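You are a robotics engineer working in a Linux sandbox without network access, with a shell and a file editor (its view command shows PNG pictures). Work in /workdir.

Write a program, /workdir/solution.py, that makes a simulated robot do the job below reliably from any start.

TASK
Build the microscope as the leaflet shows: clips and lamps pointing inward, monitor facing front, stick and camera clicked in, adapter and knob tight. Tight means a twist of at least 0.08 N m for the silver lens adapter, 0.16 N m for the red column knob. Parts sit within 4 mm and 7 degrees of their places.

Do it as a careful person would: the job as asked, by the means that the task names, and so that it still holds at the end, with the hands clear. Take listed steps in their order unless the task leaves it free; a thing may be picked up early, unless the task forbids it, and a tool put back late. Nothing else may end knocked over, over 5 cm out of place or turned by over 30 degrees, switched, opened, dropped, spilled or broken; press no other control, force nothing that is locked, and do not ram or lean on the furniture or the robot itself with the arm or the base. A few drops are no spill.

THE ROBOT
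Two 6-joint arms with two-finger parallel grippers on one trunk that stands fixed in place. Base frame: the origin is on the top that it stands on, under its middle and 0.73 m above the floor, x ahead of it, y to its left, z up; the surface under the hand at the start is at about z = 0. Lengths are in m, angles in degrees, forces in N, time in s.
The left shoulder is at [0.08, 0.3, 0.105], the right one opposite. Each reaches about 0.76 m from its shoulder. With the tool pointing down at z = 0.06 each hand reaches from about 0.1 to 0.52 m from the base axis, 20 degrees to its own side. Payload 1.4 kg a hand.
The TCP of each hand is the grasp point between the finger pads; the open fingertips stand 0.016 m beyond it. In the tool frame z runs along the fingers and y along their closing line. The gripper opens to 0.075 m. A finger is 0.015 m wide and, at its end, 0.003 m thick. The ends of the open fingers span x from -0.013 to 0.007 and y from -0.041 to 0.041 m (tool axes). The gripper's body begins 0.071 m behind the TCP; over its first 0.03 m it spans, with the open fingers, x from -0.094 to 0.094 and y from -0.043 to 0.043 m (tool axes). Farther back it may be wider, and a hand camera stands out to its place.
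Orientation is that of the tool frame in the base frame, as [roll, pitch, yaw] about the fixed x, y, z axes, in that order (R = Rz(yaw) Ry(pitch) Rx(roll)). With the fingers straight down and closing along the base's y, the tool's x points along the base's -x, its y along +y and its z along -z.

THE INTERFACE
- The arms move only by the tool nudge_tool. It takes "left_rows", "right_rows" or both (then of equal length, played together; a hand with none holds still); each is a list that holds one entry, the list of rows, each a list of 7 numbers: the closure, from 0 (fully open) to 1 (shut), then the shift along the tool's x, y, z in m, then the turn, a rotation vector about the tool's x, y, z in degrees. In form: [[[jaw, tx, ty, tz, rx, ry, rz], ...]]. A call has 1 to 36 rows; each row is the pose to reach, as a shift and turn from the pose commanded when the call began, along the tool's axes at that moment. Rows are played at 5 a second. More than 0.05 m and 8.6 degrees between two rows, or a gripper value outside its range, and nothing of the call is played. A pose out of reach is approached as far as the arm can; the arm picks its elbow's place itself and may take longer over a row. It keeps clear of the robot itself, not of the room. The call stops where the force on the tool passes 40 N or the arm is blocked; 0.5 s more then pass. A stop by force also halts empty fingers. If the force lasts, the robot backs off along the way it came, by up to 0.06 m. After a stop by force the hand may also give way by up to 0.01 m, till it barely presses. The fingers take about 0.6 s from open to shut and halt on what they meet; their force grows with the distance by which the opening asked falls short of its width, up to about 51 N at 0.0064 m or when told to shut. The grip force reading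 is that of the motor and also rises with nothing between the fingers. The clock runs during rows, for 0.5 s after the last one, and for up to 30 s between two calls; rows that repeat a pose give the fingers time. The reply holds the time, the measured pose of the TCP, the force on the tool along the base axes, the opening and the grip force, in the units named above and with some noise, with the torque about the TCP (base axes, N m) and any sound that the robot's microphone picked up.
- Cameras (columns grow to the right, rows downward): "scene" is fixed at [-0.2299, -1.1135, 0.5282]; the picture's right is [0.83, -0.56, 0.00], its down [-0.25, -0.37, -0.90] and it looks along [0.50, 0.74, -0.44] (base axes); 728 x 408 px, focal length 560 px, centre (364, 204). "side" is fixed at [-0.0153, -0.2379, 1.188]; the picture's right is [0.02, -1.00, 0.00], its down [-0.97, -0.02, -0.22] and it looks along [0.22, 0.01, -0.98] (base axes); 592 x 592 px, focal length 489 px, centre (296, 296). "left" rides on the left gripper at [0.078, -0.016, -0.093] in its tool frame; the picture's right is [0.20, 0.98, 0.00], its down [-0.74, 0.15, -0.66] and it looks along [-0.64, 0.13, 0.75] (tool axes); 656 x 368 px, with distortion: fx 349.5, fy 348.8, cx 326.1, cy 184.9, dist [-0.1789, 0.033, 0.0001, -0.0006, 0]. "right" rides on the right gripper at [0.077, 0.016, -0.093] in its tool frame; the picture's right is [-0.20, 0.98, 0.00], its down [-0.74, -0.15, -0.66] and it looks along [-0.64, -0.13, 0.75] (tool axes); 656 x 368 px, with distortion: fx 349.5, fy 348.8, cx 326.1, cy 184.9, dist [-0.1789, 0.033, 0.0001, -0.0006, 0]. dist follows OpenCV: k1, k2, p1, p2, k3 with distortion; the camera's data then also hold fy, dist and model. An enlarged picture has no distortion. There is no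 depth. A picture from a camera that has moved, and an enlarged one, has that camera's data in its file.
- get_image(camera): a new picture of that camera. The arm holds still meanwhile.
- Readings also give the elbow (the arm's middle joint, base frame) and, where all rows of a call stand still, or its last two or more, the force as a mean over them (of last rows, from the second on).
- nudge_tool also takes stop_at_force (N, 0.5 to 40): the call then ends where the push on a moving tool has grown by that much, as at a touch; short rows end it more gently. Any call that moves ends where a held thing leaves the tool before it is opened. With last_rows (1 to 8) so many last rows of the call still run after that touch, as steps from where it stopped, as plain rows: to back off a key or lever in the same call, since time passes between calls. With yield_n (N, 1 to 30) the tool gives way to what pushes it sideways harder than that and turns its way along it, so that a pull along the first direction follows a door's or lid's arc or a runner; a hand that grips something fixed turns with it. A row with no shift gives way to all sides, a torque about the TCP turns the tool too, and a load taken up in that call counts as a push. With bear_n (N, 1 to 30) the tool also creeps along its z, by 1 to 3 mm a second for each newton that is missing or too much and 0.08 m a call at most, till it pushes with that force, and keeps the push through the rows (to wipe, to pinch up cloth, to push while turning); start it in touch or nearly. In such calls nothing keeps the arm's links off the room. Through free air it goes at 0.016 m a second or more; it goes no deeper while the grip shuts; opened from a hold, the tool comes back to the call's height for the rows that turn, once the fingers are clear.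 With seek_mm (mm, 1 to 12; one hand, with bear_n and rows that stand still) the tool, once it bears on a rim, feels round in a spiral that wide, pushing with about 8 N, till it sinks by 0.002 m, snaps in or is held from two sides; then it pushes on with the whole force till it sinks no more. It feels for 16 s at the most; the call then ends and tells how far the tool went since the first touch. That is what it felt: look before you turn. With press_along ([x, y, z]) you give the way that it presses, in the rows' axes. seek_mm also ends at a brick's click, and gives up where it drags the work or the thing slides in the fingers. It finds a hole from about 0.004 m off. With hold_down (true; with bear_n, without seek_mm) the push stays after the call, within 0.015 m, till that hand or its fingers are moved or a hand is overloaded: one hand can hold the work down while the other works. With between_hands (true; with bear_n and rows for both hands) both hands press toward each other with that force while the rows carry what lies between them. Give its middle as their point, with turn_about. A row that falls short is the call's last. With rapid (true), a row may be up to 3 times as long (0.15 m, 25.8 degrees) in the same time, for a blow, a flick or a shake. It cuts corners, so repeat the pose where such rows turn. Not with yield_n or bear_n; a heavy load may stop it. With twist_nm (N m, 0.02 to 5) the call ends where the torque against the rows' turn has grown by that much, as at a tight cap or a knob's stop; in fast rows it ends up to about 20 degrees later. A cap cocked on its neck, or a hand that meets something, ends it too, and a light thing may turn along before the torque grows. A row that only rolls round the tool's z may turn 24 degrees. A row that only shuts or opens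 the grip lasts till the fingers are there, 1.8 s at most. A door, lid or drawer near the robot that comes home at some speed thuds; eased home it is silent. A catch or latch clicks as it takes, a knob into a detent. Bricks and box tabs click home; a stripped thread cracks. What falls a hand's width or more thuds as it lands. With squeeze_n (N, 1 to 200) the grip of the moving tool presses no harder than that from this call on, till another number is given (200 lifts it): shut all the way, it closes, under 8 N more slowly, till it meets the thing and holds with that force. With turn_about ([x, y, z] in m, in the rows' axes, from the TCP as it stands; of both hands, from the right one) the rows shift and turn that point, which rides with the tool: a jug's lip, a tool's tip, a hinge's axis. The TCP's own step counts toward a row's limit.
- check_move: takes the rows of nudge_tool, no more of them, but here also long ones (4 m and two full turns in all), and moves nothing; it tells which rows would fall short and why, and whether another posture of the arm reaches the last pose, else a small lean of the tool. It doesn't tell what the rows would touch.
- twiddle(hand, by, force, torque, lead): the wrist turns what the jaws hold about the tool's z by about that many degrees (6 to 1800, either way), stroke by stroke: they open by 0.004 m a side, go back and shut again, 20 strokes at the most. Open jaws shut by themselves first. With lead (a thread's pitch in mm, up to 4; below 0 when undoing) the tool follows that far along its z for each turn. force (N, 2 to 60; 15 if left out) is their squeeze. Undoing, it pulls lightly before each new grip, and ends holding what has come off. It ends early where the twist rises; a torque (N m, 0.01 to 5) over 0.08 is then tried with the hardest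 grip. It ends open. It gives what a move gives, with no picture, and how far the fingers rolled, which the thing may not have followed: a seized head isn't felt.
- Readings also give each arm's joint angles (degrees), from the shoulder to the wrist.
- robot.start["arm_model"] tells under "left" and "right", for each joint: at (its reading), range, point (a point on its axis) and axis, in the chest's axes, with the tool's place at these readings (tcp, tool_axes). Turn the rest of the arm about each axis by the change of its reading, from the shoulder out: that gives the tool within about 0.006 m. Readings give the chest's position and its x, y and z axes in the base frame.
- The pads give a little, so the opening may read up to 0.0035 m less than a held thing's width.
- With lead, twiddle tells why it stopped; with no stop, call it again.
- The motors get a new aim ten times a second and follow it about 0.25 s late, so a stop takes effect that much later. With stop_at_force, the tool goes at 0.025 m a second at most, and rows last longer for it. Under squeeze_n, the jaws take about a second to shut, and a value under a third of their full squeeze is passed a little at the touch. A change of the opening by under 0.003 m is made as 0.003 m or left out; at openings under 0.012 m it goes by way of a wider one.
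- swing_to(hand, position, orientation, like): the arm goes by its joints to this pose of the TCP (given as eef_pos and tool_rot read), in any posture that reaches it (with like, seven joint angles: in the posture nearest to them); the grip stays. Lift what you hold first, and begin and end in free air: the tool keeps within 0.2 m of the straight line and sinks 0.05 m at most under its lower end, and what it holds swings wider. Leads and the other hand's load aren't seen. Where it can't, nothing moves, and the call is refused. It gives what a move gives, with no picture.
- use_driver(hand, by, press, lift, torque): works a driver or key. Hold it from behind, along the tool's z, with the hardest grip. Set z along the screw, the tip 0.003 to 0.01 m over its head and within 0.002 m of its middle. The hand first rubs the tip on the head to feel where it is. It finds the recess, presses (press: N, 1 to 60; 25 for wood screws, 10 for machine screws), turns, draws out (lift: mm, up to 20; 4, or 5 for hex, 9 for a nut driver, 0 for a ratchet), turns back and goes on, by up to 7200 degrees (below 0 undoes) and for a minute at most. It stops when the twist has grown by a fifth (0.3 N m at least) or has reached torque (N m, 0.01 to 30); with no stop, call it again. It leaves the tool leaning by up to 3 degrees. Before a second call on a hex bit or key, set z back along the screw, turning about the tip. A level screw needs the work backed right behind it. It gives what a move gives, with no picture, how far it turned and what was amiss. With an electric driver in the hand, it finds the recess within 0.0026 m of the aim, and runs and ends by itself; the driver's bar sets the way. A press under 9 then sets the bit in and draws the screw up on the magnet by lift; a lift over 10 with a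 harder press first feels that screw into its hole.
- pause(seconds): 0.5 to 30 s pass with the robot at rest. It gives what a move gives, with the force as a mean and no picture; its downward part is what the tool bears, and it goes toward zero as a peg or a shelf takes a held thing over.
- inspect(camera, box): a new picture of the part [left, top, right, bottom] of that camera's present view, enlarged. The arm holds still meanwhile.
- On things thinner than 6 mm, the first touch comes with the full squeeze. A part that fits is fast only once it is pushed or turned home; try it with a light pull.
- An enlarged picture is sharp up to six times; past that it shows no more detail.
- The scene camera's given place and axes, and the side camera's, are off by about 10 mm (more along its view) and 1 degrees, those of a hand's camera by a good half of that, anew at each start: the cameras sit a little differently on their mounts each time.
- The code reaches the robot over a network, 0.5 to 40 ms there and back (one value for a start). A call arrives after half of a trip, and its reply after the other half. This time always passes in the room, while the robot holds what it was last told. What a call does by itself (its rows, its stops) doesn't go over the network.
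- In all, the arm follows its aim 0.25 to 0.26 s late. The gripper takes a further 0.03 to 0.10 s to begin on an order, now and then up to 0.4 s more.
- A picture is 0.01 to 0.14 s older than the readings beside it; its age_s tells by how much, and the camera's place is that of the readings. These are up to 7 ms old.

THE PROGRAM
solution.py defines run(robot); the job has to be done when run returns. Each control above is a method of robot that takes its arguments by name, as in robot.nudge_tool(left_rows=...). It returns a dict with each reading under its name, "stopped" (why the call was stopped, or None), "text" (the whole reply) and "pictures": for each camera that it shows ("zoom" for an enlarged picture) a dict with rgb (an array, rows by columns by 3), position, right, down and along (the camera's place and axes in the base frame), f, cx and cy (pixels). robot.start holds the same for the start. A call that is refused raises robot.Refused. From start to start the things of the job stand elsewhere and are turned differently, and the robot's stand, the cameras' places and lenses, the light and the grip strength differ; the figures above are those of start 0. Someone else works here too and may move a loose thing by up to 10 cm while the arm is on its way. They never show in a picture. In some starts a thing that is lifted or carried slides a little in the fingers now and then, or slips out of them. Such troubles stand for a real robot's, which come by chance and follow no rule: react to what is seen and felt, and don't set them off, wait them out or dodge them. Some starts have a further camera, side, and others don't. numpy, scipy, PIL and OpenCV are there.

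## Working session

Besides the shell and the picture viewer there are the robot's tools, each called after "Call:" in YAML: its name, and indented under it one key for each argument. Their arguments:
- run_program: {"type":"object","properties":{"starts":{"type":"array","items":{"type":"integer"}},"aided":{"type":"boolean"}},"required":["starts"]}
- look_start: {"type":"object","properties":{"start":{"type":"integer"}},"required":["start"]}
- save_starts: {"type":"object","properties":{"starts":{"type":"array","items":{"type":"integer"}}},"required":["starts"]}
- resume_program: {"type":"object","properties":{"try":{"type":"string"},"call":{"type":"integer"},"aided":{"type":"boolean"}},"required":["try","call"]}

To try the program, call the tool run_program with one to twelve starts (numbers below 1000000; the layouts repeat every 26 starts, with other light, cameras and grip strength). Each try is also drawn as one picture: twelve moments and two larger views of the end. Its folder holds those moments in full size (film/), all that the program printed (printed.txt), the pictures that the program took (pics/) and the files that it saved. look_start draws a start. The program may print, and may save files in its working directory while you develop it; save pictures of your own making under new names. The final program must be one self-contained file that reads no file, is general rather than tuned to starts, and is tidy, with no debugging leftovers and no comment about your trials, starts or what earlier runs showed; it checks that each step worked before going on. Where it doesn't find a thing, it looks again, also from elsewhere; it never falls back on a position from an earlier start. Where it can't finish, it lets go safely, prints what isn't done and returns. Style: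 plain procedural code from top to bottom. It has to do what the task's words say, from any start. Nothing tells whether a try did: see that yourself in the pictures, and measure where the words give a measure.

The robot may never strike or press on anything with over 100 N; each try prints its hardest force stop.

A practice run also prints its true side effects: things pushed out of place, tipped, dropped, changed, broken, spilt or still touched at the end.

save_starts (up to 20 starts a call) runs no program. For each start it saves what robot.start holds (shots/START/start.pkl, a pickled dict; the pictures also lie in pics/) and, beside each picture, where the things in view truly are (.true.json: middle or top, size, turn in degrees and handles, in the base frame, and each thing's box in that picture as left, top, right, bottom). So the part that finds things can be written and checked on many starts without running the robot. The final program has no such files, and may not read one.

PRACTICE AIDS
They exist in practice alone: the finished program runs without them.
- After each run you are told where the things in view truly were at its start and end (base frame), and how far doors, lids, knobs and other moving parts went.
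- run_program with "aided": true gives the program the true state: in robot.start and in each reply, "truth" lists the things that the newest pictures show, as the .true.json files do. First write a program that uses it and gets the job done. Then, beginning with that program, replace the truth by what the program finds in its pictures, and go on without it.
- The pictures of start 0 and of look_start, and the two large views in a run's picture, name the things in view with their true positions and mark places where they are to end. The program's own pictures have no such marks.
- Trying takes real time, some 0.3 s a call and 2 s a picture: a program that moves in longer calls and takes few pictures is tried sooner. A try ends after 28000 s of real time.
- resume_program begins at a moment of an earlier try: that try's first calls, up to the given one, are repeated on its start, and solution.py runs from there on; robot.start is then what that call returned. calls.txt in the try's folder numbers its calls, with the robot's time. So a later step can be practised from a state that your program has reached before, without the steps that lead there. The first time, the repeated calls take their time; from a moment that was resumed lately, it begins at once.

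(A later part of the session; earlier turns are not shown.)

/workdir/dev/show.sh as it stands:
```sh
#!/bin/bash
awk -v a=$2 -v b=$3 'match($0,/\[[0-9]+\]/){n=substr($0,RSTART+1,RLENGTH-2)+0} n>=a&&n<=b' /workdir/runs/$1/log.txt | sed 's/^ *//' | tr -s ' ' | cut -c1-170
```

View /tmp/a.png

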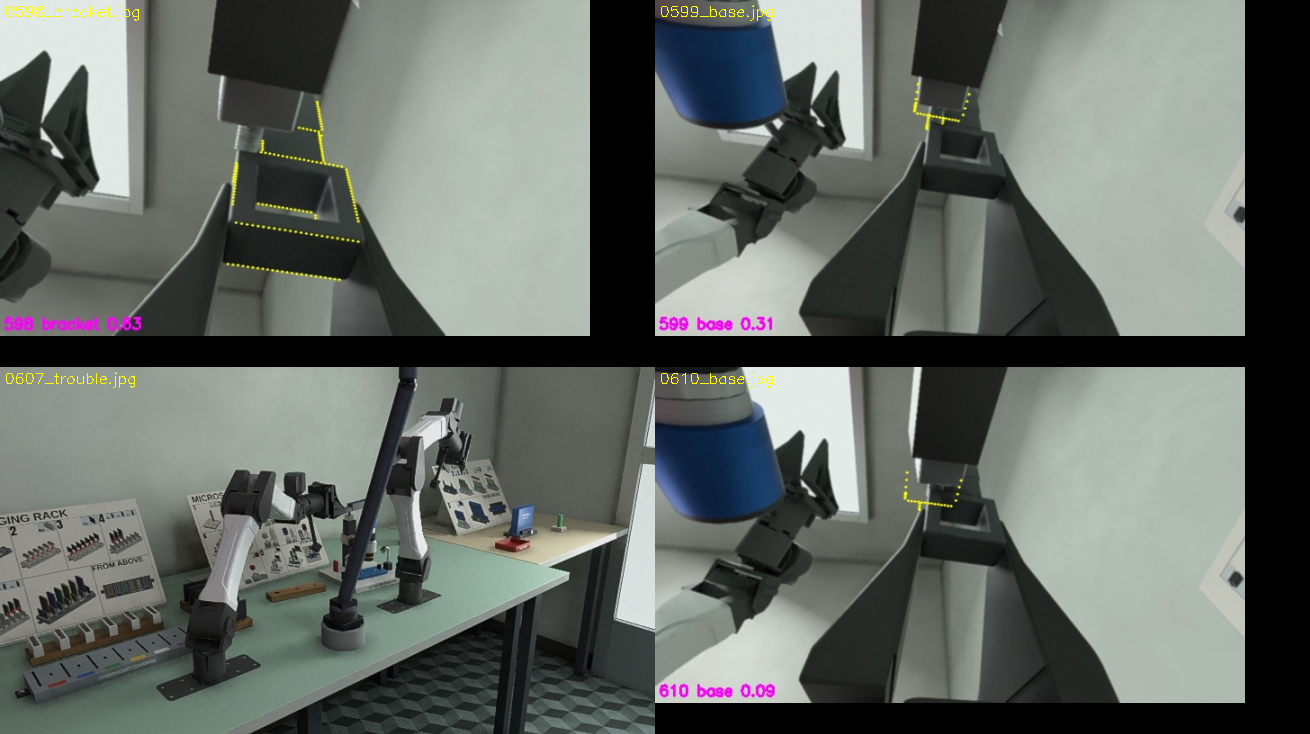

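```bash
cd /workdir; cat src/80_plan.py | cut -c1-200
```

```text
# ---------------------------------------------------------------------------------------------------
# Choosing grasps that lead from where a part lies to where it goes
# ---------------------------------------------------------------------------------------------------

PAD = MM * np.array([-2, 0, 7])                                   # the spot of the fingers that pinches
TIPS = MM * np.array([(5.7, 0, 15.7), (-7.5, 0, 15.7)])
BACK = pose(np.outer([0, -0.017, -0.035], UP))                    # the way in and out along the fingers
WIDER = 16                                                        # opening beyond a part's width, to come round it
LOOSER = 10                                                       # the same, to leave it
OPENINGS = (WIDER, LOOSER, 7)
EXTRA_MOVE = 0.45                                                 # cost of handing a part over or putting it down


def above_floor(T, floor=0, opening=0):
    """Tool poses raised as far as the fingertips need."""
    lowest = apply(T, TIPS)[..., 2].min(-1) - np.abs(T[..., 2, 1]) * opening * MM / 2
    return raised(T, np.maximum(0, floor + 2 * MM - lowest))


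def hand_balls(hand, width, grip):
    """Centres and radii of the balls round an open hand on its way in to a grip."""
    balls = arm_balls(hand, width + WIDER)
    balls = balls[balls[:, 0] == 6]
    return apply(grip @ BACK[::2], balls[:, 1:4]).reshape(-1, 3), np.tile(balls[:, 4], 2)


@lru_cache(None)
def grips_for(kind, hand, fallen=False):
    """The ways to hold a part: tool poses in its frame, the widths pinched and a cost for being second best."""
    found, tilts = [], range(-180, 180, 6) if fallen else range(-102, 103, 6)
    pinches = [(np.eye(4), *pinch) for pinch in PARTS[kind].pinches]
    pinches += [(ACROSS, *pinch) for pinch in PARTS[kind].edgewise if fallen]
    for side, cost, width, points, azimuths in pinches:
        for point, azimuth, tilt in product(points, azimuths, tilts):
            grip = at(*point) @ side @ at(yaw=azimuth - 90) @ pose(turn=(0, tilt * DEG, 0)) @ FINGERS_DOWN @ pose(-PAD)
            grip = above_floor(grip)
            centres, radii = hand_balls(hand, width, grip)
            gap = (distances(centres, SHAPES[kind].solids) - radii).min()
            if gap > 2.5 * MM:
                found.append((grip, width, cost + 0.001 * abs(tilt) + 0.05 * (tilt > 0) + 0.3 * (gap < 4 * MM)))
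    poses, widths, costs = map(np.array, zip(*found))
    return Record(poses=poses, widths=widths, costs=costs)


def strain_of(ease):
    return np.where(ease > 0.1, 1.5 * (1 - np.minimum(ease, 1)) ** 2, np.inf)


def strain(arm, tools, openings, places, lift, lean=0):
    """How hard it is to come in to tool poses and lift from them: 0 with room to spare, infinite if it cannot be done.

    On its way in the tool may lean a little to spare a joint, and on its way up by lean degrees."""
    shares = np.array([0.3, 0.6, 1])
    ease = np.where(joint_room(arm, joints_for(arm, tools)) > 0, 1.0, -1)
    tools, openings, near = tools[ease > 0, None], np.broadcast_to(openings, ease.shape)[ease > 0], ease > 0
    joints = joints_for(arm, np.concatenate([tools @ BACK, raised(tools, lift * shares)], 1))
    room = joint_room(arm, joints) / DEG + np.r_[0, 4, 9, lean * shares]
    each = np.where(swing_is_safe(joints), room / 8, -1).min(1)
    for opening in np.unique(openings):
        some = (each > 0.1) & (openings == opening)
        if some.any():
            each[some] = np.minimum(each[some], clearance(arm, joints[some], opening, places, enough=5 * MM).min(1) / (5 * MM))
    ease[near] = each
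    return strain_of(ease)


def skewed(grips, twist, lean):
    """Grips that come in turned about the vertical and leaning sideways; a light part turns with the closing fingers."""
    pinch = apply(grips, [PAD])[..., 0, :]
    return pose(pinch) @ at(yaw=twist) @ pose(turn=lean * DEG * np.cross(grips[..., :3, 1], UP)) @ pose(-pinch) @ grips


def strain_on_table(arm, rests, grips, places, twist=0, lean=0, floor=0):
    plain, openings = rests[:, None] @ grips.poses, grips.widths + WIDER + abs(twist)
    slant, tools = np.abs(plain[..., 2, 1]), above_floor(skewed(plain, twist, lean), floor, openings)
    tools[(slant > 0.25) & (tools[..., 2, 3] > plain[..., 2, 3] + 2 * MM)] = np.nan
    return strain(arm, tools, openings, places, 0.03, 5) + abs(twist) / 20 + abs(lean) / 10 + slant / 2


def strain_at_goal(arm, goals, grips, widths, step, places):
    """The strain at each of a step's goals, with that of leaning, of reaching far and of a screwed part's stroke."""
    tools = goals[:, None] @ grips
    each = strain(arm, tools, widths + LOOSER, places, step.depth + 4 * MM)
    joints = joints_for(arm, tools[np.isfinite(each)])
    pushing = own_clearance(arm, joints + lean_for(arm, joints, goals[0, :3, 3], -step.push * UP), 0)
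    each[np.isfinite(each)] += np.clip(0.4 - pushing / 0.015, 0, 1) + 0.2 * np.maximum(0, gravity_torques(arm, joints)[:, 1] - 11)
    each += 2 * np.linalg.norm(step.seats[:, :2, 2], axis=1, keepdims=True)
    return np.max([np.roll(each, turn, 0) for turn in range(1 + step.stroke // 15)], 0)


def has_room(name, poses, places, margin):
    """At which poses a part keeps a margin to all else but the table."""
    S = shape_of(name)
    skin = apply(poses, np.vstack([S.corners[::2], S.inside[::2]])).reshape(-1, 3)
    gaps = [distances(apply(inv(T), skin), shape_of(other).solids) for other, T in places.items() if other != "table"]
    return np.min(gaps, 0).reshape(len(poses), -1).min(1) > margin


def by_passing(job, name, grips, costs, places):
    """For each hand and grip, the least cost of going on by handing the part over in the air, and how that is done."""
    spots = job.rng.uniform((0.26, -0.15, 0.12), (0.42, 0.15, 0.24), (600, 3))
    leans = job.rng.normal(size=spots.shape) * job.rng.choice((0.25, 0.7, 1.3), (len(spots), 1), p=(0.4, 0.4, 0.2))
    meetings = pose(spots, leans) @ YAWS[job.rng.integers(len(YAWS), size=len(spots))]
    meetings, found = meetings[has_room(name, meetings, places, 0.03)][:320], {}
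    for giver, taker in permutations(job.arms.values()):
        give, take, after = grips[giver.hand], grips[taker.hand], costs[taker.hand]
        best, moves = found[giver.hand] = np.full(len(give.poses), np.inf), np.full(len(give.poses), None)
        giving = np.full((len(meetings), len(best)), np.nan)
        hands = [hand_balls(giver.hand, width, grip) for width, grip in zip(give.widths, give.poses)]
        chosen = [j for j in np.argsort(after + job.rng.uniform(0, 0.1, len(after)))[:16] if np.isfinite(after[j])]
        for j, turn in product(chosen, symmetries(name)[::max(1, len(symmetries(name)) // 4)]):
            grip, width = turn @ take.poses[j], take.widths[j]
            receiving = strain(taker, meetings @ grip, width + WIDER, places, 0.02)
            new = (receiving < 0.3) & np.isnan(giving[:, 0])
            giving[new] = strain(giver, meetings[new, None] @ give.poses, give.widths + WIDER, places, 0.02)
            both = np.nan_to_num(giving, nan=np.inf, posinf=np.inf) + receiving[:, None] + after[j] + EXTRA_MOVE
            centres, radii = hand_balls(taker.hand, width, grip)
            for i in np.flatnonzero(both.min(0) < np.minimum(best, costs[giver.hand])):
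                gap = (cdist(hands[i][0], centres) - hands[i][1][:, None] - radii).min()
                cost = both[:, i].min() + strain_of(gap / (10 * MM))
                if cost < best[i]:
                    best[i] = cost
                    moves[i] = Record(taker=taker, grip=grip, width=width, place=meetings[both[:, i].argmin()])
    return found


def resting_places(job, name, places):
    """Up to ten spots where a part can stand, each as its poses at all yaws and which of them are free."""
    if kind_of(name) in PEGS:
        return [(places["holder"] @ CONTENTS["holder"][name] @ YAWS, np.arange(0, 360, 15) % PEGS[kind_of(name)] == 0)]
    spots = [job.places[name][:3, 3] * (1, 1, 0), *job.rng.uniform((0.18, -0.65, 0), (0.45, 0.6, 0), (150, 3))]
    options = ((pose(spot) @ YAWS, has_room(name, pose(spot) @ YAWS, places, 0.025)) for spot in spots)
    return list(islice((option for option in options if option[1].mean() > 0.25), 10))


def by_resting(job, name, grips, costs, places, later):
    """The same for putting the part down, to be taken anew when things stand at their later places."""
    found = {hand: (np.full(len(g.poses), np.inf), np.full(len(g.poses), None)) for hand, g in grips.items()}
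    alike = len(symmetries(name))
    for rests, free in resting_places(job, name, places):
        retaking = {hand: strain_on_table(job.arms[hand], rests, g, later) for hand, g in grips.items()}
        after = np.min([(retaking[hand] + costs[hand] + g.costs / 5).min(1) for hand, g in grips.items()], 0)
        after = np.where(free, np.tile(after.reshape(alike, -1).min(0), alike), np.inf)
        for hand, (best, moves) in found.items():
            putting = retaking[hand] if later is places else strain_on_table(job.arms[hand], rests, grips[hand], places)
            total = putting + after[:, None] + EXTRA_MOVE
            for i in np.flatnonzero(total.min(0) < best):
                best[i], moves[i] = total[:, i].min(), Record(taker=None, place=rests[total[:, i].argmin()])
    return found


def arm_holding(job, name):
    return next((arm for arm in job.arms.values() if arm.load and arm.load.name == name), None)


def strain_to_take(job, name, grips, places, skews=((0, 0),)):
    """For each hand the cost of each grip on a lying part, by skew, by the part's turn and by grip."""
    rests, others = places[name] @ symmetries(name), {other: T for other, T in places.items() if other != name}
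    floor = floor_under(name, places[name])
    return {hand: np.array([strain_on_table(job.arms[hand], rests, g, others, *skew, floor) for skew in skews]) + g.costs / 5
            for hand, g in grips.items()}


def skews_for(job, name, grips):
    """The twists and leans worth trying on a part: none while a plain grip does well, or where it stands on a peg."""
    if holder_round(job, name) and kind_of(name) in PEGS:
        return [(0, 0)]
    awkward = min(costs.min() for costs in strain_to_take(job, name, grips, job.places).values()) > 1
    twists = (0, 7, -7, 14, -14, 21, -21) if name == "monitor" or (awkward and PARTS[kind_of(name)].turn) else (0,)
    return list(product(twists, (0, 7, -7, 14, -14) if awkward else (0,)))


def plan_moves(job, name, step, later=None):
    """How to take a part so that it can go into its seat, and what to do with it first where no one grasp does well.

    Given the places that things will have later, the plan is to put the part down where it will be easy to take."""
    places = {other: T for other, T in job.places.items() if other != name}
    then = {other: T for other, T in later.items() if other != name} if later else places
    arm, turns = arm_holding(job, name), symmetries(name)
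    grips = {hand: grips_for(kind_of(name), hand, not arm and has_fallen(job, name)) for hand in job.arms}
    skews = [(0, 0)] if arm else skews_for(job, name, grips)
    if arm:
        g = grips[arm.hand]
        grips[arm.hand] = Record(poses=np.r_[[arm.load.grip], g.poses], widths=np.r_[arm.load.width, g.widths],
                                 costs=np.r_[0, g.costs])
        taking = {arm.hand: np.r_[0, g.costs + np.inf][None, None]}
    else:
        taking = {hand: each + job.rng.uniform(0, 0.1 * job.failures, each.shape)
                  for hand, each in strain_to_take(job, name, grips, job.places, skews).items()}
    goals = then[step.parent] @ step.seats
    costs = {hand: strain_at_goal(job.arms[hand], goals, g.poses, g.widths, step, then).min(0) + g.costs
             for hand, g in grips.items()}
    moves = {hand: np.full(len(g.poses), None) for hand, g in grips.items()}
    for count in range(1, 5):
        least = min((taking[hand] + costs[hand]).min() for hand in taking)
        if not later and least < 0.2 + EXTRA_MOVE * (1 if count < 3 else 2.6):
            break
        found = by_passing(job, name, grips, costs, then) if count % 2 else by_resting(job, name, grips, costs, places, then)
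        for hand, (new, how) in found.items():
            better = (new < costs[hand]) | bool(later and count == 2)
            costs[hand], moves[hand] = np.where(better, new, costs[hand]), np.where(better, how, moves[hand])
        if later and count == 2:
            break
    hand = min(taking, key=lambda hand: (taking[hand] + costs[hand]).min())
    total = taking[hand] + costs[hand]
    skew, turn, i = np.unravel_index(total.argmin(), total.shape)
    return Record(cost=total.min(), arm=job.arms[hand], name=name, place=job.places[name] @ turns[turn], move=moves[hand][i],
                  grip=grips[hand].poses[i], width=grips[hand].widths[i], skew=skews[skew])


def waiting(job, step, used=()):
    """The parts that could serve for a step."""
    return [name for name in job.places if kind_of(name) == step.kind and name not in (*job.done.values(), *used)]


def places_after(job, steps):
    """Where things will be once these steps are done."""
    places, used = dict(job.places), []
    for step in steps:
        used.append(waiting(job, step, used)[0])
        places[used[-1]] = places[step.parent] @ step.seat
    return places


def shut_in(job):
    """The parts that the next step would make much harder to take, each with the steps up to its own."""
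    steps = steps_left(job)
    for count, step in enumerate(steps):
        if step.kind != steps[0].kind and len(waiting(job, step)) == 1:
            name, = waiting(job, step)
            grips, then = {hand: grips_for(step.kind, hand) for hand in job.arms}, places_after(job, steps[:count])

            def least(places):
                return min(costs.min() for costs in strain_to_take(job, name, grips, places).values())

            if least(then) > 0.3 and min(least(then), least(places_after(job, steps[:1]))) > least(job.places) + 0.25:
                yield name, steps[:count + 1]
```

```bash
cd /workdir; cat src/40_arm.py | cut -c1-200
```

```text
# ---------------------------------------------------------------------------------------------------
# The arms: kinematics, the gap between read and true joints, and the room that they take up
# ---------------------------------------------------------------------------------------------------

SHOULDERS = {"left": np.array([0.06, 0.3, 0.105]), "right": np.array([0.06, -0.3, 0.105])}
AXES = np.array([(0, 0, 1), (0, 1, 0), (0, 1, 0), (0, 1, 0), (-1, 0, 0), (0, 0, -1)], float)
LINKS = np.array([(0, 0, 0), (0.02, 0, 0), (0, 0, 0.264), (0.245, 0, 0.06), (0, 0, -0.074), (0, 0, 0)])
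FINGERS_DOWN = pose(turn=(0, np.pi, 0))
FLANGE = pose((-0.044, 0, -0.1662)) @ FINGERS_DOWN
LOWEST = DEG * np.array([-146, -86, -63, -176, -87, -117])
HIGHEST = DEG * np.array([146, 116, 83, -3, 87, 117])
MASSES = np.array([0, 1.4, 1.0, 0.45, 0.4, 0.75])
MASS_CENTRES = np.array([(0, 0, 0), (0, 0, 0.13), (0.12, 0, 0.05), (0, 0, -0.05), (0, 0, -0.01), (0, 0, -0.08)])
GIVE = DEG * np.array([0, 0.12, 0.05, 0.4, 0.5, 0.3])             # usual bend of each joint per N m
DEAD_BAND = DEG * np.array([0.17, 0.4, 0.38, 0.4, 0.3, 0.35])     # how far a lightly loaded joint trails its aim
STIFFNESS = np.array([80, 80, 80, 10, 10, 10.0])                   # N m per radian
HOME = DEG * np.array([0, 25, -15, -10, 0, 0])                    # where the readings of the TCP are best
PARKED = {"left": DEG * np.array([70, -22, 8, -48, 0, 0]), "right": DEG * np.array([-70, -22, 8, -48, 0, 0])}
FULL_OPENING = 75.0


def frames(arm, joints):
    """The frames of the six links and of the tool."""
    T, out = arm.foot, []
    for i in range(6):
        T = T @ pose(LINKS[i], np.multiply.outer(joints[..., i], AXES[i]))
        out.append(T)
    return np.stack(out + [T @ FLANGE], -3)


def tool_pose(arm, joints):
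    return frames(arm, joints)[..., 6, :, :]


def joints_for(arm, T):
    """The joints that give tool pose(s) T; NaN where they are out of reach."""
    x, y, z, tcp = np.moveaxis((inv(arm.foot) @ T)[..., :3, :], -1, 0)
    wrist = tcp - 0.1662 * z - 0.044 * x
    waist = np.arctan2(wrist[..., 1], wrist[..., 0])
    c, s = np.cos(waist), np.sin(waist)
    swing = -np.arcsin(np.clip(z[..., 1] * c - z[..., 0] * s, -1, 1))
    pitch = np.arctan2(-z[..., 0] * c - z[..., 1] * s, -z[..., 2])
    ahead = np.stack([np.cos(pitch) * c, np.cos(pitch) * s, -np.sin(pitch)], -1)
    roll = np.arctan2((y * ahead).sum(-1), -(x * ahead).sum(-1))
    out = np.hypot(wrist[..., 0], wrist[..., 1]) - 0.02 + 0.074 * np.sin(pitch)
    up = wrist[..., 2] + 0.074 * np.cos(pitch)
    upper, fore, span = 0.264, np.hypot(0.245, 0.06), np.hypot(out, up)
    with np.errstate(invalid="ignore"):
        shoulder = np.arctan2(out, up) - np.arccos((upper ** 2 + span ** 2 - fore ** 2) / (2 * upper * span))
        elbow = np.arccos((span ** 2 - upper ** 2 - fore ** 2) / (2 * upper * fore)) - np.arctan2(0.245, 0.06)
    return np.stack([waist, shoulder, elbow, pitch - shoulder - elbow, swing, roll], -1)


def gravity_torques(arm, joints):
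    F = frames(arm, joints)[..., :6, :, :]
    centres = (F[..., :3, :3] @ MASS_CENTRES[..., None])[..., 0] + F[..., :3, 3]
    moments = np.flip(np.cumsum(np.flip(centres * MASSES[:, None], -2), -2), -2)
    levers = moments - np.cumsum(MASSES[::-1])[::-1, None] * F[..., :3, 3]
    return (np.cross(levers, -9.81 * UP) * (F[..., :3, :3] @ AXES[..., None])[..., 0]).sum(-1)


def jacobian(arm, joints, point):
    """For each joint, how fast a point on the tool moves and turns with it."""
    F = frames(arm, joints)[..., :6, :, :]
    axes = (F[..., :3, :3] @ AXES[..., None])[..., 0]
    return np.concatenate([np.cross(axes, point - F[..., :3, 3]), axes], -1)


def lean_for(arm, joints, point, force):
    """How far the aim has to lie beyond the joints to push with a force at a point."""
    return (jacobian(arm, joints, point)[..., :3] @ np.asarray(force)[..., None])[..., 0] / STIFFNESS


def present_lean(arm, reply):
    """How far the aim lies beyond the joints, going by the force and torque that the motors tell."""
    wrench = np.r_[reply[arm.hand + "_contact_force"], reply[arm.hand + "_wrist_torque"]]
    return -jacobian(arm, arm.joints, tool_pose(arm, arm.joints)[:3, 3]) @ wrench / STIFFNESS


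def true_joints(arm, read):
    return read + arm.offsets + arm.give * gravity_torques(arm, read)


def read_joints(arm, true):
    return true - arm.offsets - arm.give * gravity_torques(arm, true - arm.offsets)


def joint_room(arm, joints):
    """Angle left to the nearest joint limit; negative out of reach."""
    read = joints - arm.offsets
    return np.nan_to_num(np.minimum(read - LOWEST, HIGHEST - read), nan=-1).min(-1)


def swing_is_safe(joints):
    """Whether the wrist is well ahead of the waist's axis, where a tool pose names one posture only."""
    upper, fore, hand = np.moveaxis(np.cumsum(joints[..., 1:4], -1), -1, 0)
    return 0.02 + 0.264 * np.sin(upper) + 0.245 * np.cos(fore) + 0.06 * np.sin(fore) - 0.074 * np.sin(hand) > 0.07


@lru_cache(8)
def finger_shape(opening):
    """Both fingers and the rail as the hand's camera sees them, in the tool frame."""
    sections = [(15.6, 5.65, -7.3, 0, 2.87), (-11.5, 5.9, -29.6, 0.77, 7.55), (-47.5, 6, -62.2, 3.05, 22.4),
                (-70, 6, -96, 3.05, 24)]
    solids = [block(-94, 7, -43, 43, -90, -68, edges="")]
    for side in (1, -1):
        rims = [MM * np.array([(x, side * (opening / 2 + y), z) for x, y in
                               ((front, inner), (front, outer), (back, outer), (back, inner))])
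                for z, front, back, inner, outer in sections]
        for a, b, edges in zip(rims, rims[1:], ([(1, 5), (3, 7), (0, 1), (0, 3)], [(1, 5), (3, 7)], [])):
            c = np.vstack([a, b])
            solids.append(solid(c, [(c[i], c[j]) for i, j in edges]))
    return shape(*solids, step=1 * MM)


@lru_cache(64)
def arm_balls(hand, opening):
    """Balls (link, x, y, z, radius) that wrap an arm, all but the last 5 mm of its fingers."""
    balls = [(1, 0, 0, z, 44) for z in (130, 175, 220, 264)] + [(2, x, 0, 60, 40) for x in range(35, 246, 35)]
    balls += [(3, 0, 0, 0, 46), (3, 62, 0, -20, 38), (3, 66, 0, -74, 50), (4, 0, 0, 8, 40)]
    balls += [(6, -44, 0, z, 36) for z in (-100, -120, -140, -160)] + [(6, -82, 0, -100, 24)]
    balls += [(6, x, y, -80, 16) for x in (-86, -65, -44, -23, -3) for y in (-32, -11, 11, 32)]
    side = 1 if hand == "right" else -1
    balls += [(6, -15 + 96 * t, side * 17 * t, -120 + 20 * t, 12) for t in np.linspace(0.15, 0.85, 6)]
    balls += [(6, 81, side * 17, -101, 20)]
    for z, back, inner, outer in ((9.5, -12, 0, 4), (2, -19, 0.3, 5.2), (-6, -25, 0.6, 6.6), (-15, -33, 1, 9),
                                  (-25, -42, 1.6, 13), (-36, -53, 2.3, 18), (-48, -72, 3, 22.5), (-61, -96, 3, 24)):
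        r = (outer - inner) / 2
        for x in np.linspace(6 - r, back + r, 2 + int((6 - back) / (8 + r))):
            balls += [(6, x, way * (opening / 2 + inner + r), z, r) for way in (1, -1)]
    return np.array(balls) * [1, MM, MM, MM, MM]


def placed_balls(arm, joints, opening, load=None):
    """Centres and radii of the balls round an arm, and round its load, at each row of joints."""
    balls = arm_balls(arm.hand, opening)
    if load:
        S = shape_of(load.name)
        skin = apply(load.pose, np.vstack([S.corners[::2], S.points[::8], S.inside[::3]]))
        balls = np.vstack([balls, np.c_[np.full(len(skin), 6), skin, np.zeros(len(skin))]])
    F = frames(arm, joints)
    centres = [apply(F[..., link, :, :], balls[balls[:, 0] == link, 1:4]) for link in range(7)]
    return np.concatenate(centres, -2), balls[:, 4]


def other_arm(arm):
    return arm.job.arms["left" if arm.hand == "right" else "right"]


def own_clearance(arm, joints, opening):
    """How far the hand is from the distance that the robot keeps to its feet and to its upper arm."""
    guards = MM * np.array([(86, 20 if arm.hand == "right" else -20, -105, 82), (-60, 30, -80, 89), (-60, -30, -80, 89)] + [
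        (x, side * (opening / 2 + y), z, keep) for side in (1, -1)
        for x, y, z, keep in ((3, 2, 7, 71), (-29, 11, -23, 93), (-6, 27, -49, 90))])
    F = frames(arm.stated, read_joints(arm, joints))
    centres, keep = apply(F[..., 6, :, :], guards[:, :3]), guards[:, 3]
    rods = [(apply(inv(F[..., 1, :, :]), centres), 0, (0, 0, 0.264), keep - 0.022)]
    for shoulder in SHOULDERS.values():
        rods += [(centres - shoulder, (0, 0, -0.085), 0, keep),
                 (centres[..., :1, :] - shoulder, (0, -0.064, -0.1), (0, 0.064, -0.1), 0.084)]
    return np.min([(np.linalg.norm(p - np.clip(p, low, high), axis=-1) - least).min(-1) for p, low, high, least in rods], 0)


def clearance(arm, joints, opening, places, load=None, enough=0.02, beside=None):
    """Free distance round the arm at each row of joints, up to enough. The other arm is at beside, or else parked."""
    if joints.size > 2400:
        return np.concatenate([clearance(arm, half, opening, places, load, enough, beside) for half in np.array_split(joints, 2)])
    centres, radii = placed_balls(arm, joints.reshape(-1, 6), opening, load)
    free = np.full(len(centres), enough)
    low, high = (centres - radii[:, None]).min(1) - enough, (centres + radii[:, None]).max(1) + enough

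    def keep_off(box, distance):
        rows = np.flatnonzero(((high > box[0]) & (low < box[1])).all(1))
        inside = (np.abs(centres[rows] - box.mean(0)) < np.ptp(box, axis=0) / 2 + radii[:, None] + enough).all(2)
        row, ball = np.nonzero(inside)
        if len(row):
            np.minimum.at(free, rows[row], distance(centres[rows[row], ball]) - radii[ball])

    for name, T in places.items():
        S = shape_of(name)
        for solids in [S.solids] if S.visible else [[s] for s in S.solids]:
            corners = apply(T, np.vstack([s.corners for s in solids]))
            keep_off(np.array([corners.min(0), corners.max(0)]), lambda p: distances(apply(inv(T), p), solids))
    other = other_arm(arm)
    theirs, sizes = placed_balls(other, PARKED[other.hand] if beside is None else beside, other.opening)
    keep_off(np.array([theirs.min(0) - 0.05, theirs.max(0) + 0.05]), lambda p: (cdist(p, theirs) - sizes).min(1))
    return np.minimum(free.reshape(joints.shape[:-1]), own_clearance(arm, joints, opening))
```

```bash
cd /workdir; grep -n "40 N" runs/036_start41/log.txt | head -2 | cut -c1-200; n=$(grep -n "passed its limit" runs/036_start41/log.txt | head -1 | cut -d: -f1); sed -n "$((n-14)),$((n+4))p" runs/036_start41/log.txt | cut -c1-200; echo; sh dev/show.sh 036_start22 915 945 | cut -c1-200 | grep -v "^File\|^~\|^def"
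```

```text
376:   [453] stopped in row 1 (right hand): the force on the tool passed its limit at 40 N (the readings are from after the stop) stops so far: 1, the hardest at 40 N stopped in row 1 (right hand): th
377:   [454]  stops so far: 1, the hardest at 40 N
   [420] twist 0.083 [ -0.6  -1.    1.3   1.5  -0.4 -40. ] [-0.8, -0.6, 1.0]
   [421] twist 0.056 [ -0.3  -1.3   1.1   2.6  -0.2 -75. ] [-1.8, -1.5, 0.4]
   [426] twist 0.092 [-2.2 -1.4  0.8 -0.1  0.4 -5.1] [1.4, -1.8, 1.8]
   [427] twist 0.067 [ -2.3   0.1   0.5   1.6   0.3 -44.8] [-1.4, -0.6, 1.4]
   [428] twist 0.027 [ -1.4   0.8   0.5   3.    0.4 -74.5] [-1.2, -0.3, 1.4]
   [433] twist 0.074 [-1.  -1.  -0.4  0.   0.1 -4.8] [1.4, -2.2, 3.7]
   [434] twist 0.060 [ -1.4  -0.6  -0.7   1.5   0.1 -44.7] [-1.7, -1.7, 1.2]
   [435] twist 0.038 [ -1.   -0.2  -0.8   2.8   0.4 -74.6] [-1.8, -0.4, 1.4]
   [440] twist 0.130 [-1.5 -0.8 -0.3 -0.   0.2 -5. ] [0.6, -1.7, 2.7]
   [441] twist 0.067 [ -1.8   0.3  -0.4   1.7   0.1 -44.8] [-1.5, -0.5, 0.0]
   [442] twist 0.075 [ -0.8   1.   -0.6   2.8   0.2 -74.7] [-0.8, 0.1, 0.9]
   [447] twist 0.082 [-1.9 -1.2 -0.2 -0.1  0.  -4.8] [1.5, -1.5, 3.3]
   [448] twist 0.068 [ -2.1   0.2  -0.4   1.6   0.4 -44.8] [-1.3, -0.9, -0.1]
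   [449] twist 0.090 [ -1.1   1.4  -0.    3.1   0.4 -74.6] [-1.7, -0.9, 1.0]
   [453] stopped in row 1 (right hand): the force on the tool passed its limit at 40 N (the readings are from after the stop) stops so far: 1, the hardest at 40 N stopped in row 1 (right hand): the fo
   [454]  stops so far: 1, the hardest at 40 N
   [455]  stops so far: 1, the hardest at 40 N
   [456]  stops so far: 1, the hardest at 40 N
   [457]  stops so far: 1, the hardest at 40 N

[924] r monitor 0.49 d=[ 0.1 1.3 1.3 2.1 -0. -0.1] err=[-3.8 -0.4 -1.5] tilt=[-0.6 -2.6] yaw=0.5
[924] r monitor 0.47 d=[ 0. -1.3 1.8 -0.7 0. -0.1] err=[-4.8 -2.8 -1. ] tilt=[0.3 0.1] yaw=0.5
[924] load True [-0.1 -0. 0.6 0.1 2.1 0.1]
[924] close_on r tool [ 402.53 -762.77 56.09] q [-45. 58. -48. -36. 42. 53.] F [-4.0, 5.7, -0.5] M [-0.09, 0.01, -0.02] open 13.6 t 1597.0
[927] r stand 0.00 d=[ 0. -0. 0. -0. 0. -0.] 
[927] r stand 0.20 d=[-3.4 0. -0.1 0. -1.1 -0.2] 
[928] r monitor 0.47 d=[ 0.3 0.8 0.1 0.2 -0.1 0. ] err=[-2.2 1.2 -0.5] tilt=[-0.3 -3.8] yaw=0.8
[928] r monitor 0.47 d=[ 0.3 0.7 0. 0.2 -0.1 -0. ] err=[-2.2 1.2 -0.6] tilt=[-0.3 -3.7] yaw=0.8
[928] load True [ 0.4 0.2 0.2 -0.1 2.3 0.1]
[928] saved held14
[928] seat [93.2 0. 5. 3.9 -3.9 89.9]
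[930] r monitor 0.32 d=[ 0.2 -0. 0.1 -0.2 -0.1 0. ] err=[2.8 2. 1.2] tilt=[-7.2 -3. ] yaw=0.7
[930] r monitor 0.37 d=[ 0.2 -2.3 0.2 -2.8 -0. -0.1] err=[ 2.7 -0.2 1.2] tilt=[-7.1 -0.4] yaw=0.7
[930] load True [ 0.3 0.1 -0.1 -0. 2.1 0. ]
[931] r bracket 0.00 d=[ 0. 0. 0. -0. -0. 0.] err=[-1.5 0.3 0.8] tilt=[-0. -2.5] yaw=2.0
[940] >> Fitting the monitor: the hand does not get to its place.
insert(arm, step, step.seats[costs[:, 0].argmin()])
goal = line_up(arm, step, seat, attempt > 1)
glide(arm, over @ inv(arm.load.pose), within=1.2)
raise Trouble("the hand does not get to its place")

[940] - l tool [184.76 616.82 307.46] q [ 70. -22. 10. -49. -0. -0.] F [0.2, -0.2, -0.7] M [0.0, 0.01, 0.0] open 52.4 t 1615.0
[940] monitor r tool [ 317.93 -451.18 242.78] q [-13. -4. -3. -9. 46. 71.] F [-7.4, 0.3, -5.0] M [-0.07, 0.4, 0.53] open 13.6 t 1615.0
[940] saved trouble940
bracket [ 337. -385. 184.] yaw -88.0 tilt 0 | monitor [ 317. -413. 229.] yaw -89.0 tilt 2
[941] PLAN monitor 0.19 r+48
[941] saved held14
[941] seat [93.2 0. 5. 3.9 -3.9 89.9]
[943] r monitor 0.60 d=[-0.6 -0.4 -1.5 -2.4 0.1 0.3] err=[3.4 0.5 0.2] tilt=[-2.1 -0. ] yaw=-0.3
[943] r monitor 0.60 d=[-0.5 -0.4 -1.7 -2.5 0.2 0.3] err=[ 3.4 0.5 -0. ] tilt=[-2.1 0.1] yaw=-0.4
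[943] load True [ 1.2 -0.2 -1.5 -0.2 -0.3 -0.3]
[944] r bracket 0.18 d=[ 0.5 2. 0.8 -0.2 -0.5 2.8] err=[ 0. -0.2 0.6] tilt=[ 0.1 -2. ] yaw=0.8
```

```bash
cd /workdir; grep -h "CLIP\|turned" runs/036_start*/log.txt | cut -c1-140; sh dev/show.sh 036_start29 975 1014 | cut -c1-170 | grep -v "^File\|^~\|^def"
```

```text
   [198] CLIP second clip -1.9 true err=[-0.2 -0.6 -0. ] tilt=[0. 0.] yaw=2.0
   [201] CLIP first clip -0.8 true err=[-0.6  0.2 -0. ] tilt=[0. 0.] yaw=1.0
   [970] CLIP second clip -3.9 true err=[-2.6 -0.6 -0. ] tilt=[0. 0.] yaw=4.0
   [972] CLIP first clip 2.1 true err=[-2.   0.2 -0. ] tilt=[0. 0.] yaw=-1.0
   [214] CLIP second clip -2.0 true err=[ 1.2 -0.6 -0. ] tilt=[0. 0.] yaw=2.0
   [216] CLIP first clip -2.0 true err=[ 0.9  0.2 -0. ] tilt=[0. 0.] yaw=2.0
   [212] CLIP second clip -0.6 true err=[-0.5 -0.2 -0. ] tilt=[0. 0.] yaw=0.2
   [215] CLIP first clip 0.3 true err=[-0.1 -1.4 -0. ] tilt=[0. 0.] yaw=0.2
   [920] CLIP second clip -2.7 true err=[-2.9 -0.2 -0. ] tilt=[0. 0.] yaw=2.2
   [923] CLIP first clip 4.3 true err=[-2.9 -0.4 -0. ] tilt=[0. 0.] yaw=-3.8
   [213] CLIP first clip -2.0 true err=[-0.3 -1.1 -0. ] tilt=[0. 0.] yaw=2.0
   [215] CLIP second clip -0.1 true err=[-1.  -0.3 -0. ] tilt=[0. 0.] yaw=-0.0
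   [239] CLIP first clip -1.8 true err=[ 0.4 -1.1 -0. ] tilt=[0. 0.] yaw=2.2
   [241] CLIP second clip -1.5 true err=[ 0.3 -1.3 -0. ] tilt=[0. 0.] yaw=1.2
   [208] CLIP second clip -0.3 true err=[ 0. -1. -0.] tilt=[0. 0.] yaw=1.2
   [210] CLIP first clip -1.5 true err=[-0.2 -0.2 -0. ] tilt=[0. 0.] yaw=1.2
   [980] CLIP second clip -5.8 true err=[-1.8  0.1 -0. ] tilt=[0. 0.] yaw=5.2
   [989] CLIP second clip -6.2 true err=[-1.8  0.1 -0. ] tilt=[0. 0.] yaw=5.2
[1010] turned second clip
   [1012] CLIP second clip 4.2 true err=[-1.8  0.1 -0. ] tilt=[0. 0.] yaw=-4.8
   [1014] CLIP first clip 5.2 true err=[-1.4 -0.2 -0. ] tilt=[0. 0.] yaw=-4.8
   [205] CLIP second clip 0.0 true err=[ 0.  -0.1 -0. ] tilt=[0. 0.] yaw=-0.1
   [207] CLIP first clip -1.4 true err=[ 0.2  0.7 -0. ] tilt=[0. 0.] yaw=1.9
   [907] CLIP second clip -2.3 true err=[-0.4 -0.1 -0. ] tilt=[0. 0.] yaw=1.9
   [910] CLIP first clip 2.6 true err=[-1.6  0.7 -0. ] tilt=[0. 0.] yaw=-2.1
   [216] CLIP second clip -2.0 true err=[-0.2 -0.7 -0. ] tilt=[0. 0.] yaw=2.4
   [219] CLIP first clip -1.9 true err=[ 0.2  0.1 -0. ] tilt=[0. 0.] yaw=2.4
   [889] CLIP second clip 1.7 true err=[-1.2 -0.7 -0. ] tilt=[0. 0.] yaw=-2.6
   [892] CLIP first clip -0.6 true err=[-1.  -0.9 -0. ] tilt=[0. 0.] yaw=1.4
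[975] r bracket 0.00 d=[ 0. -0. 0. 0. 0. 0.] err=[-1.3 0.4 0.8] tilt=[ 0. -2.5] yaw=2.2
[975] on parent monitor None
[975] clear_view right ('monitor', 'bracket') 0.35
[977] r bracket 0.60 d=[-1.5 1. -0.1 -0.5 0.1 -1. ] err=[-0.3 1.8 0.8] tilt=[ 0.5 -2.6] yaw=1.2
[978] r monitor 0.65 d=[ 0.6 0.4 -0.8 -1.3 -1.2 -0.2] err=[ 2.2 1.4 -4.3] tilt=[-0.7 -1.3] yaw=0.9
[978] r monitor 0.73 d=[-0.2 0.2 2.4 -2.1 -1.8 -0.7] err=[ 1.5 1. -1.1] tilt=[-1.3 -0.5] yaw=0.5
[978] on parent monitor [ 0.6 0.4 -0.8 -1.3 -1.2 -0.2]
[978] GAP monitor 0.36 err=[ 2.4 -0.5 -3.3] tilt=[ 0. -2.5] yaw=2.2
[978] clear_view right ('second clip',) 0.83
[980] r second clip 0.51 d=[0. 2.5 0.8 0.2 0.1 0.1] err=[0.7 0. 0.8] tilt=[-0.2 -0.1] yaw=5.3
[980] tongue (-5.9, 'err=[ 0.8 -0. 0.7] tilt=[-0.2 -0.1] yaw=-0.6')
[980] CLIP second clip -5.8 true err=[-1.8 0.1 -0. ] tilt=[0. 0.] yaw=5.2
[985] l second clip 0.00 d=[ 0. 0. -0. 0. -0. -0.] err=[-1.8 0.1 -0. ] tilt=[-0. 0.] yaw=-0.6
[985] >> Straightening the second clip: the second clip is not where it was.
turn_clip(job, name, goal @ at(yaw=turn - np.clip(turn, -60, 60)))
come_in(arm, name, place, grip, opening)
raise Trouble(f"the {name} is not where it was")

[985] - l tool [ 243.76 -236.84 63.3 ] q [-64. 34. 5. -95. 29. 17.] F [-1.9, 4.2, 0.4] M [0.08, 0.01, 0.05] open 22.1 t 1702.8
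[985] - r tool [ 168.94 -616.23 318.9 ] q [-69. -22. 7. -47. 0. -0.] F [0.4, 0.5, 1.2] M [0.07, 0.01, -0.04] open 30.6 t 1702.8
[985] saved trouble985
[987] clear_view left ('second clip',) 0.83
[989] l second clip 0.55 d=[0.1 1.3 0.5 0.1 0. 0. ] err=[-0.5 -0. 0.5] tilt=[-0.1 -0. ] yaw=5.3
[989] tongue (-6.3, 'err=[-0.4 -0. 0.5] tilt=[-0.1 -0.1] yaw=-1.0')
[989] CLIP second clip -6.2 true err=[-1.8 0.1 -0. ] tilt=[0. 0.] yaw=5.2
[992] l second clip 0.41 d=[-0. 3.9 0. 0. -0. 1. ] err=[ 2.1 -0.3 0. ] tilt=[-0. 0.] yaw=-0.0
[994] l second clip 0.40 d=[-0.2 0.5 -0.7 -0. 0.1 0. ] err=[ 2.6 -0.1 -0.7] tilt=[-0. -0.1] yaw=-0.0
[1005] l second clip 0.00 d=[ 0. -0. 0. 0. -0. 0.] err=[ 1.2 -1.2 -0.2] tilt=[0.4 0.2] yaw=-5.2
[1005] tongue None
[1006] l second clip 0.00 d=[ 0. -0. 0. 0. -0. 0.] err=[ 1.2 -1.2 -0.2] tilt=[0.4 0.2] yaw=-5.2
[1006] l second clip 0.00 d=[ 0. -0. 0. 0. -0. 0.] err=[ 1.2 -1.2 -0.2] tilt=[0.4 0.2] yaw=-5.2
[1006] load False [ 0. 0. -0. -0. 0. 0.]
[1006] close_on l tool [ 243.39 -269.85 45.48] q [-68. 42. -8. -87. 20. 13.] F [0.5, -0.4, 1.2] M [0.02, 0.02, 0.0] open 13.6 t 1744.6
[1010] turned second clip
[1010] clear_view left ('second clip',) 0.83
[1012] l second clip 0.54 d=[0.3 1.1 0.5 0.1 0. 0. ] err=[-0.7 -0.2 0.5] tilt=[-0.1 -0. ] yaw=-4.8
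[1012] tongue (4.2, 'err=[-0.7 -0.2 0.4] tilt=[-0.1 -0. ] yaw=-0.6')
[1012] CLIP second clip 4.2 true err=[-1.8 0.1 -0. ] tilt=[0. 0.] yaw=-4.8
[1012] clear_view left ('first clip',) 0.83
[1014] l first clip 0.60 d=[ 1.2 -3.2 0.7 -0.2 -0.1 0.3] err=[1.7 1. 0.7] tilt=[-0.2 -0.1] yaw=-4.5
[1014] tongue (5.0, 'err=[1.7 1. 0.7] tilt=[-0.2 -0.1] yaw=0.5')
[1014] CLIP first clip 5.2 true err=[-1.4 -0.2 -0. ] tilt=[0. 0.] yaw=-4.8
[1014] >> The microscope is built.
real s 2602 in calls 2336 cpu 173 MB 458
```

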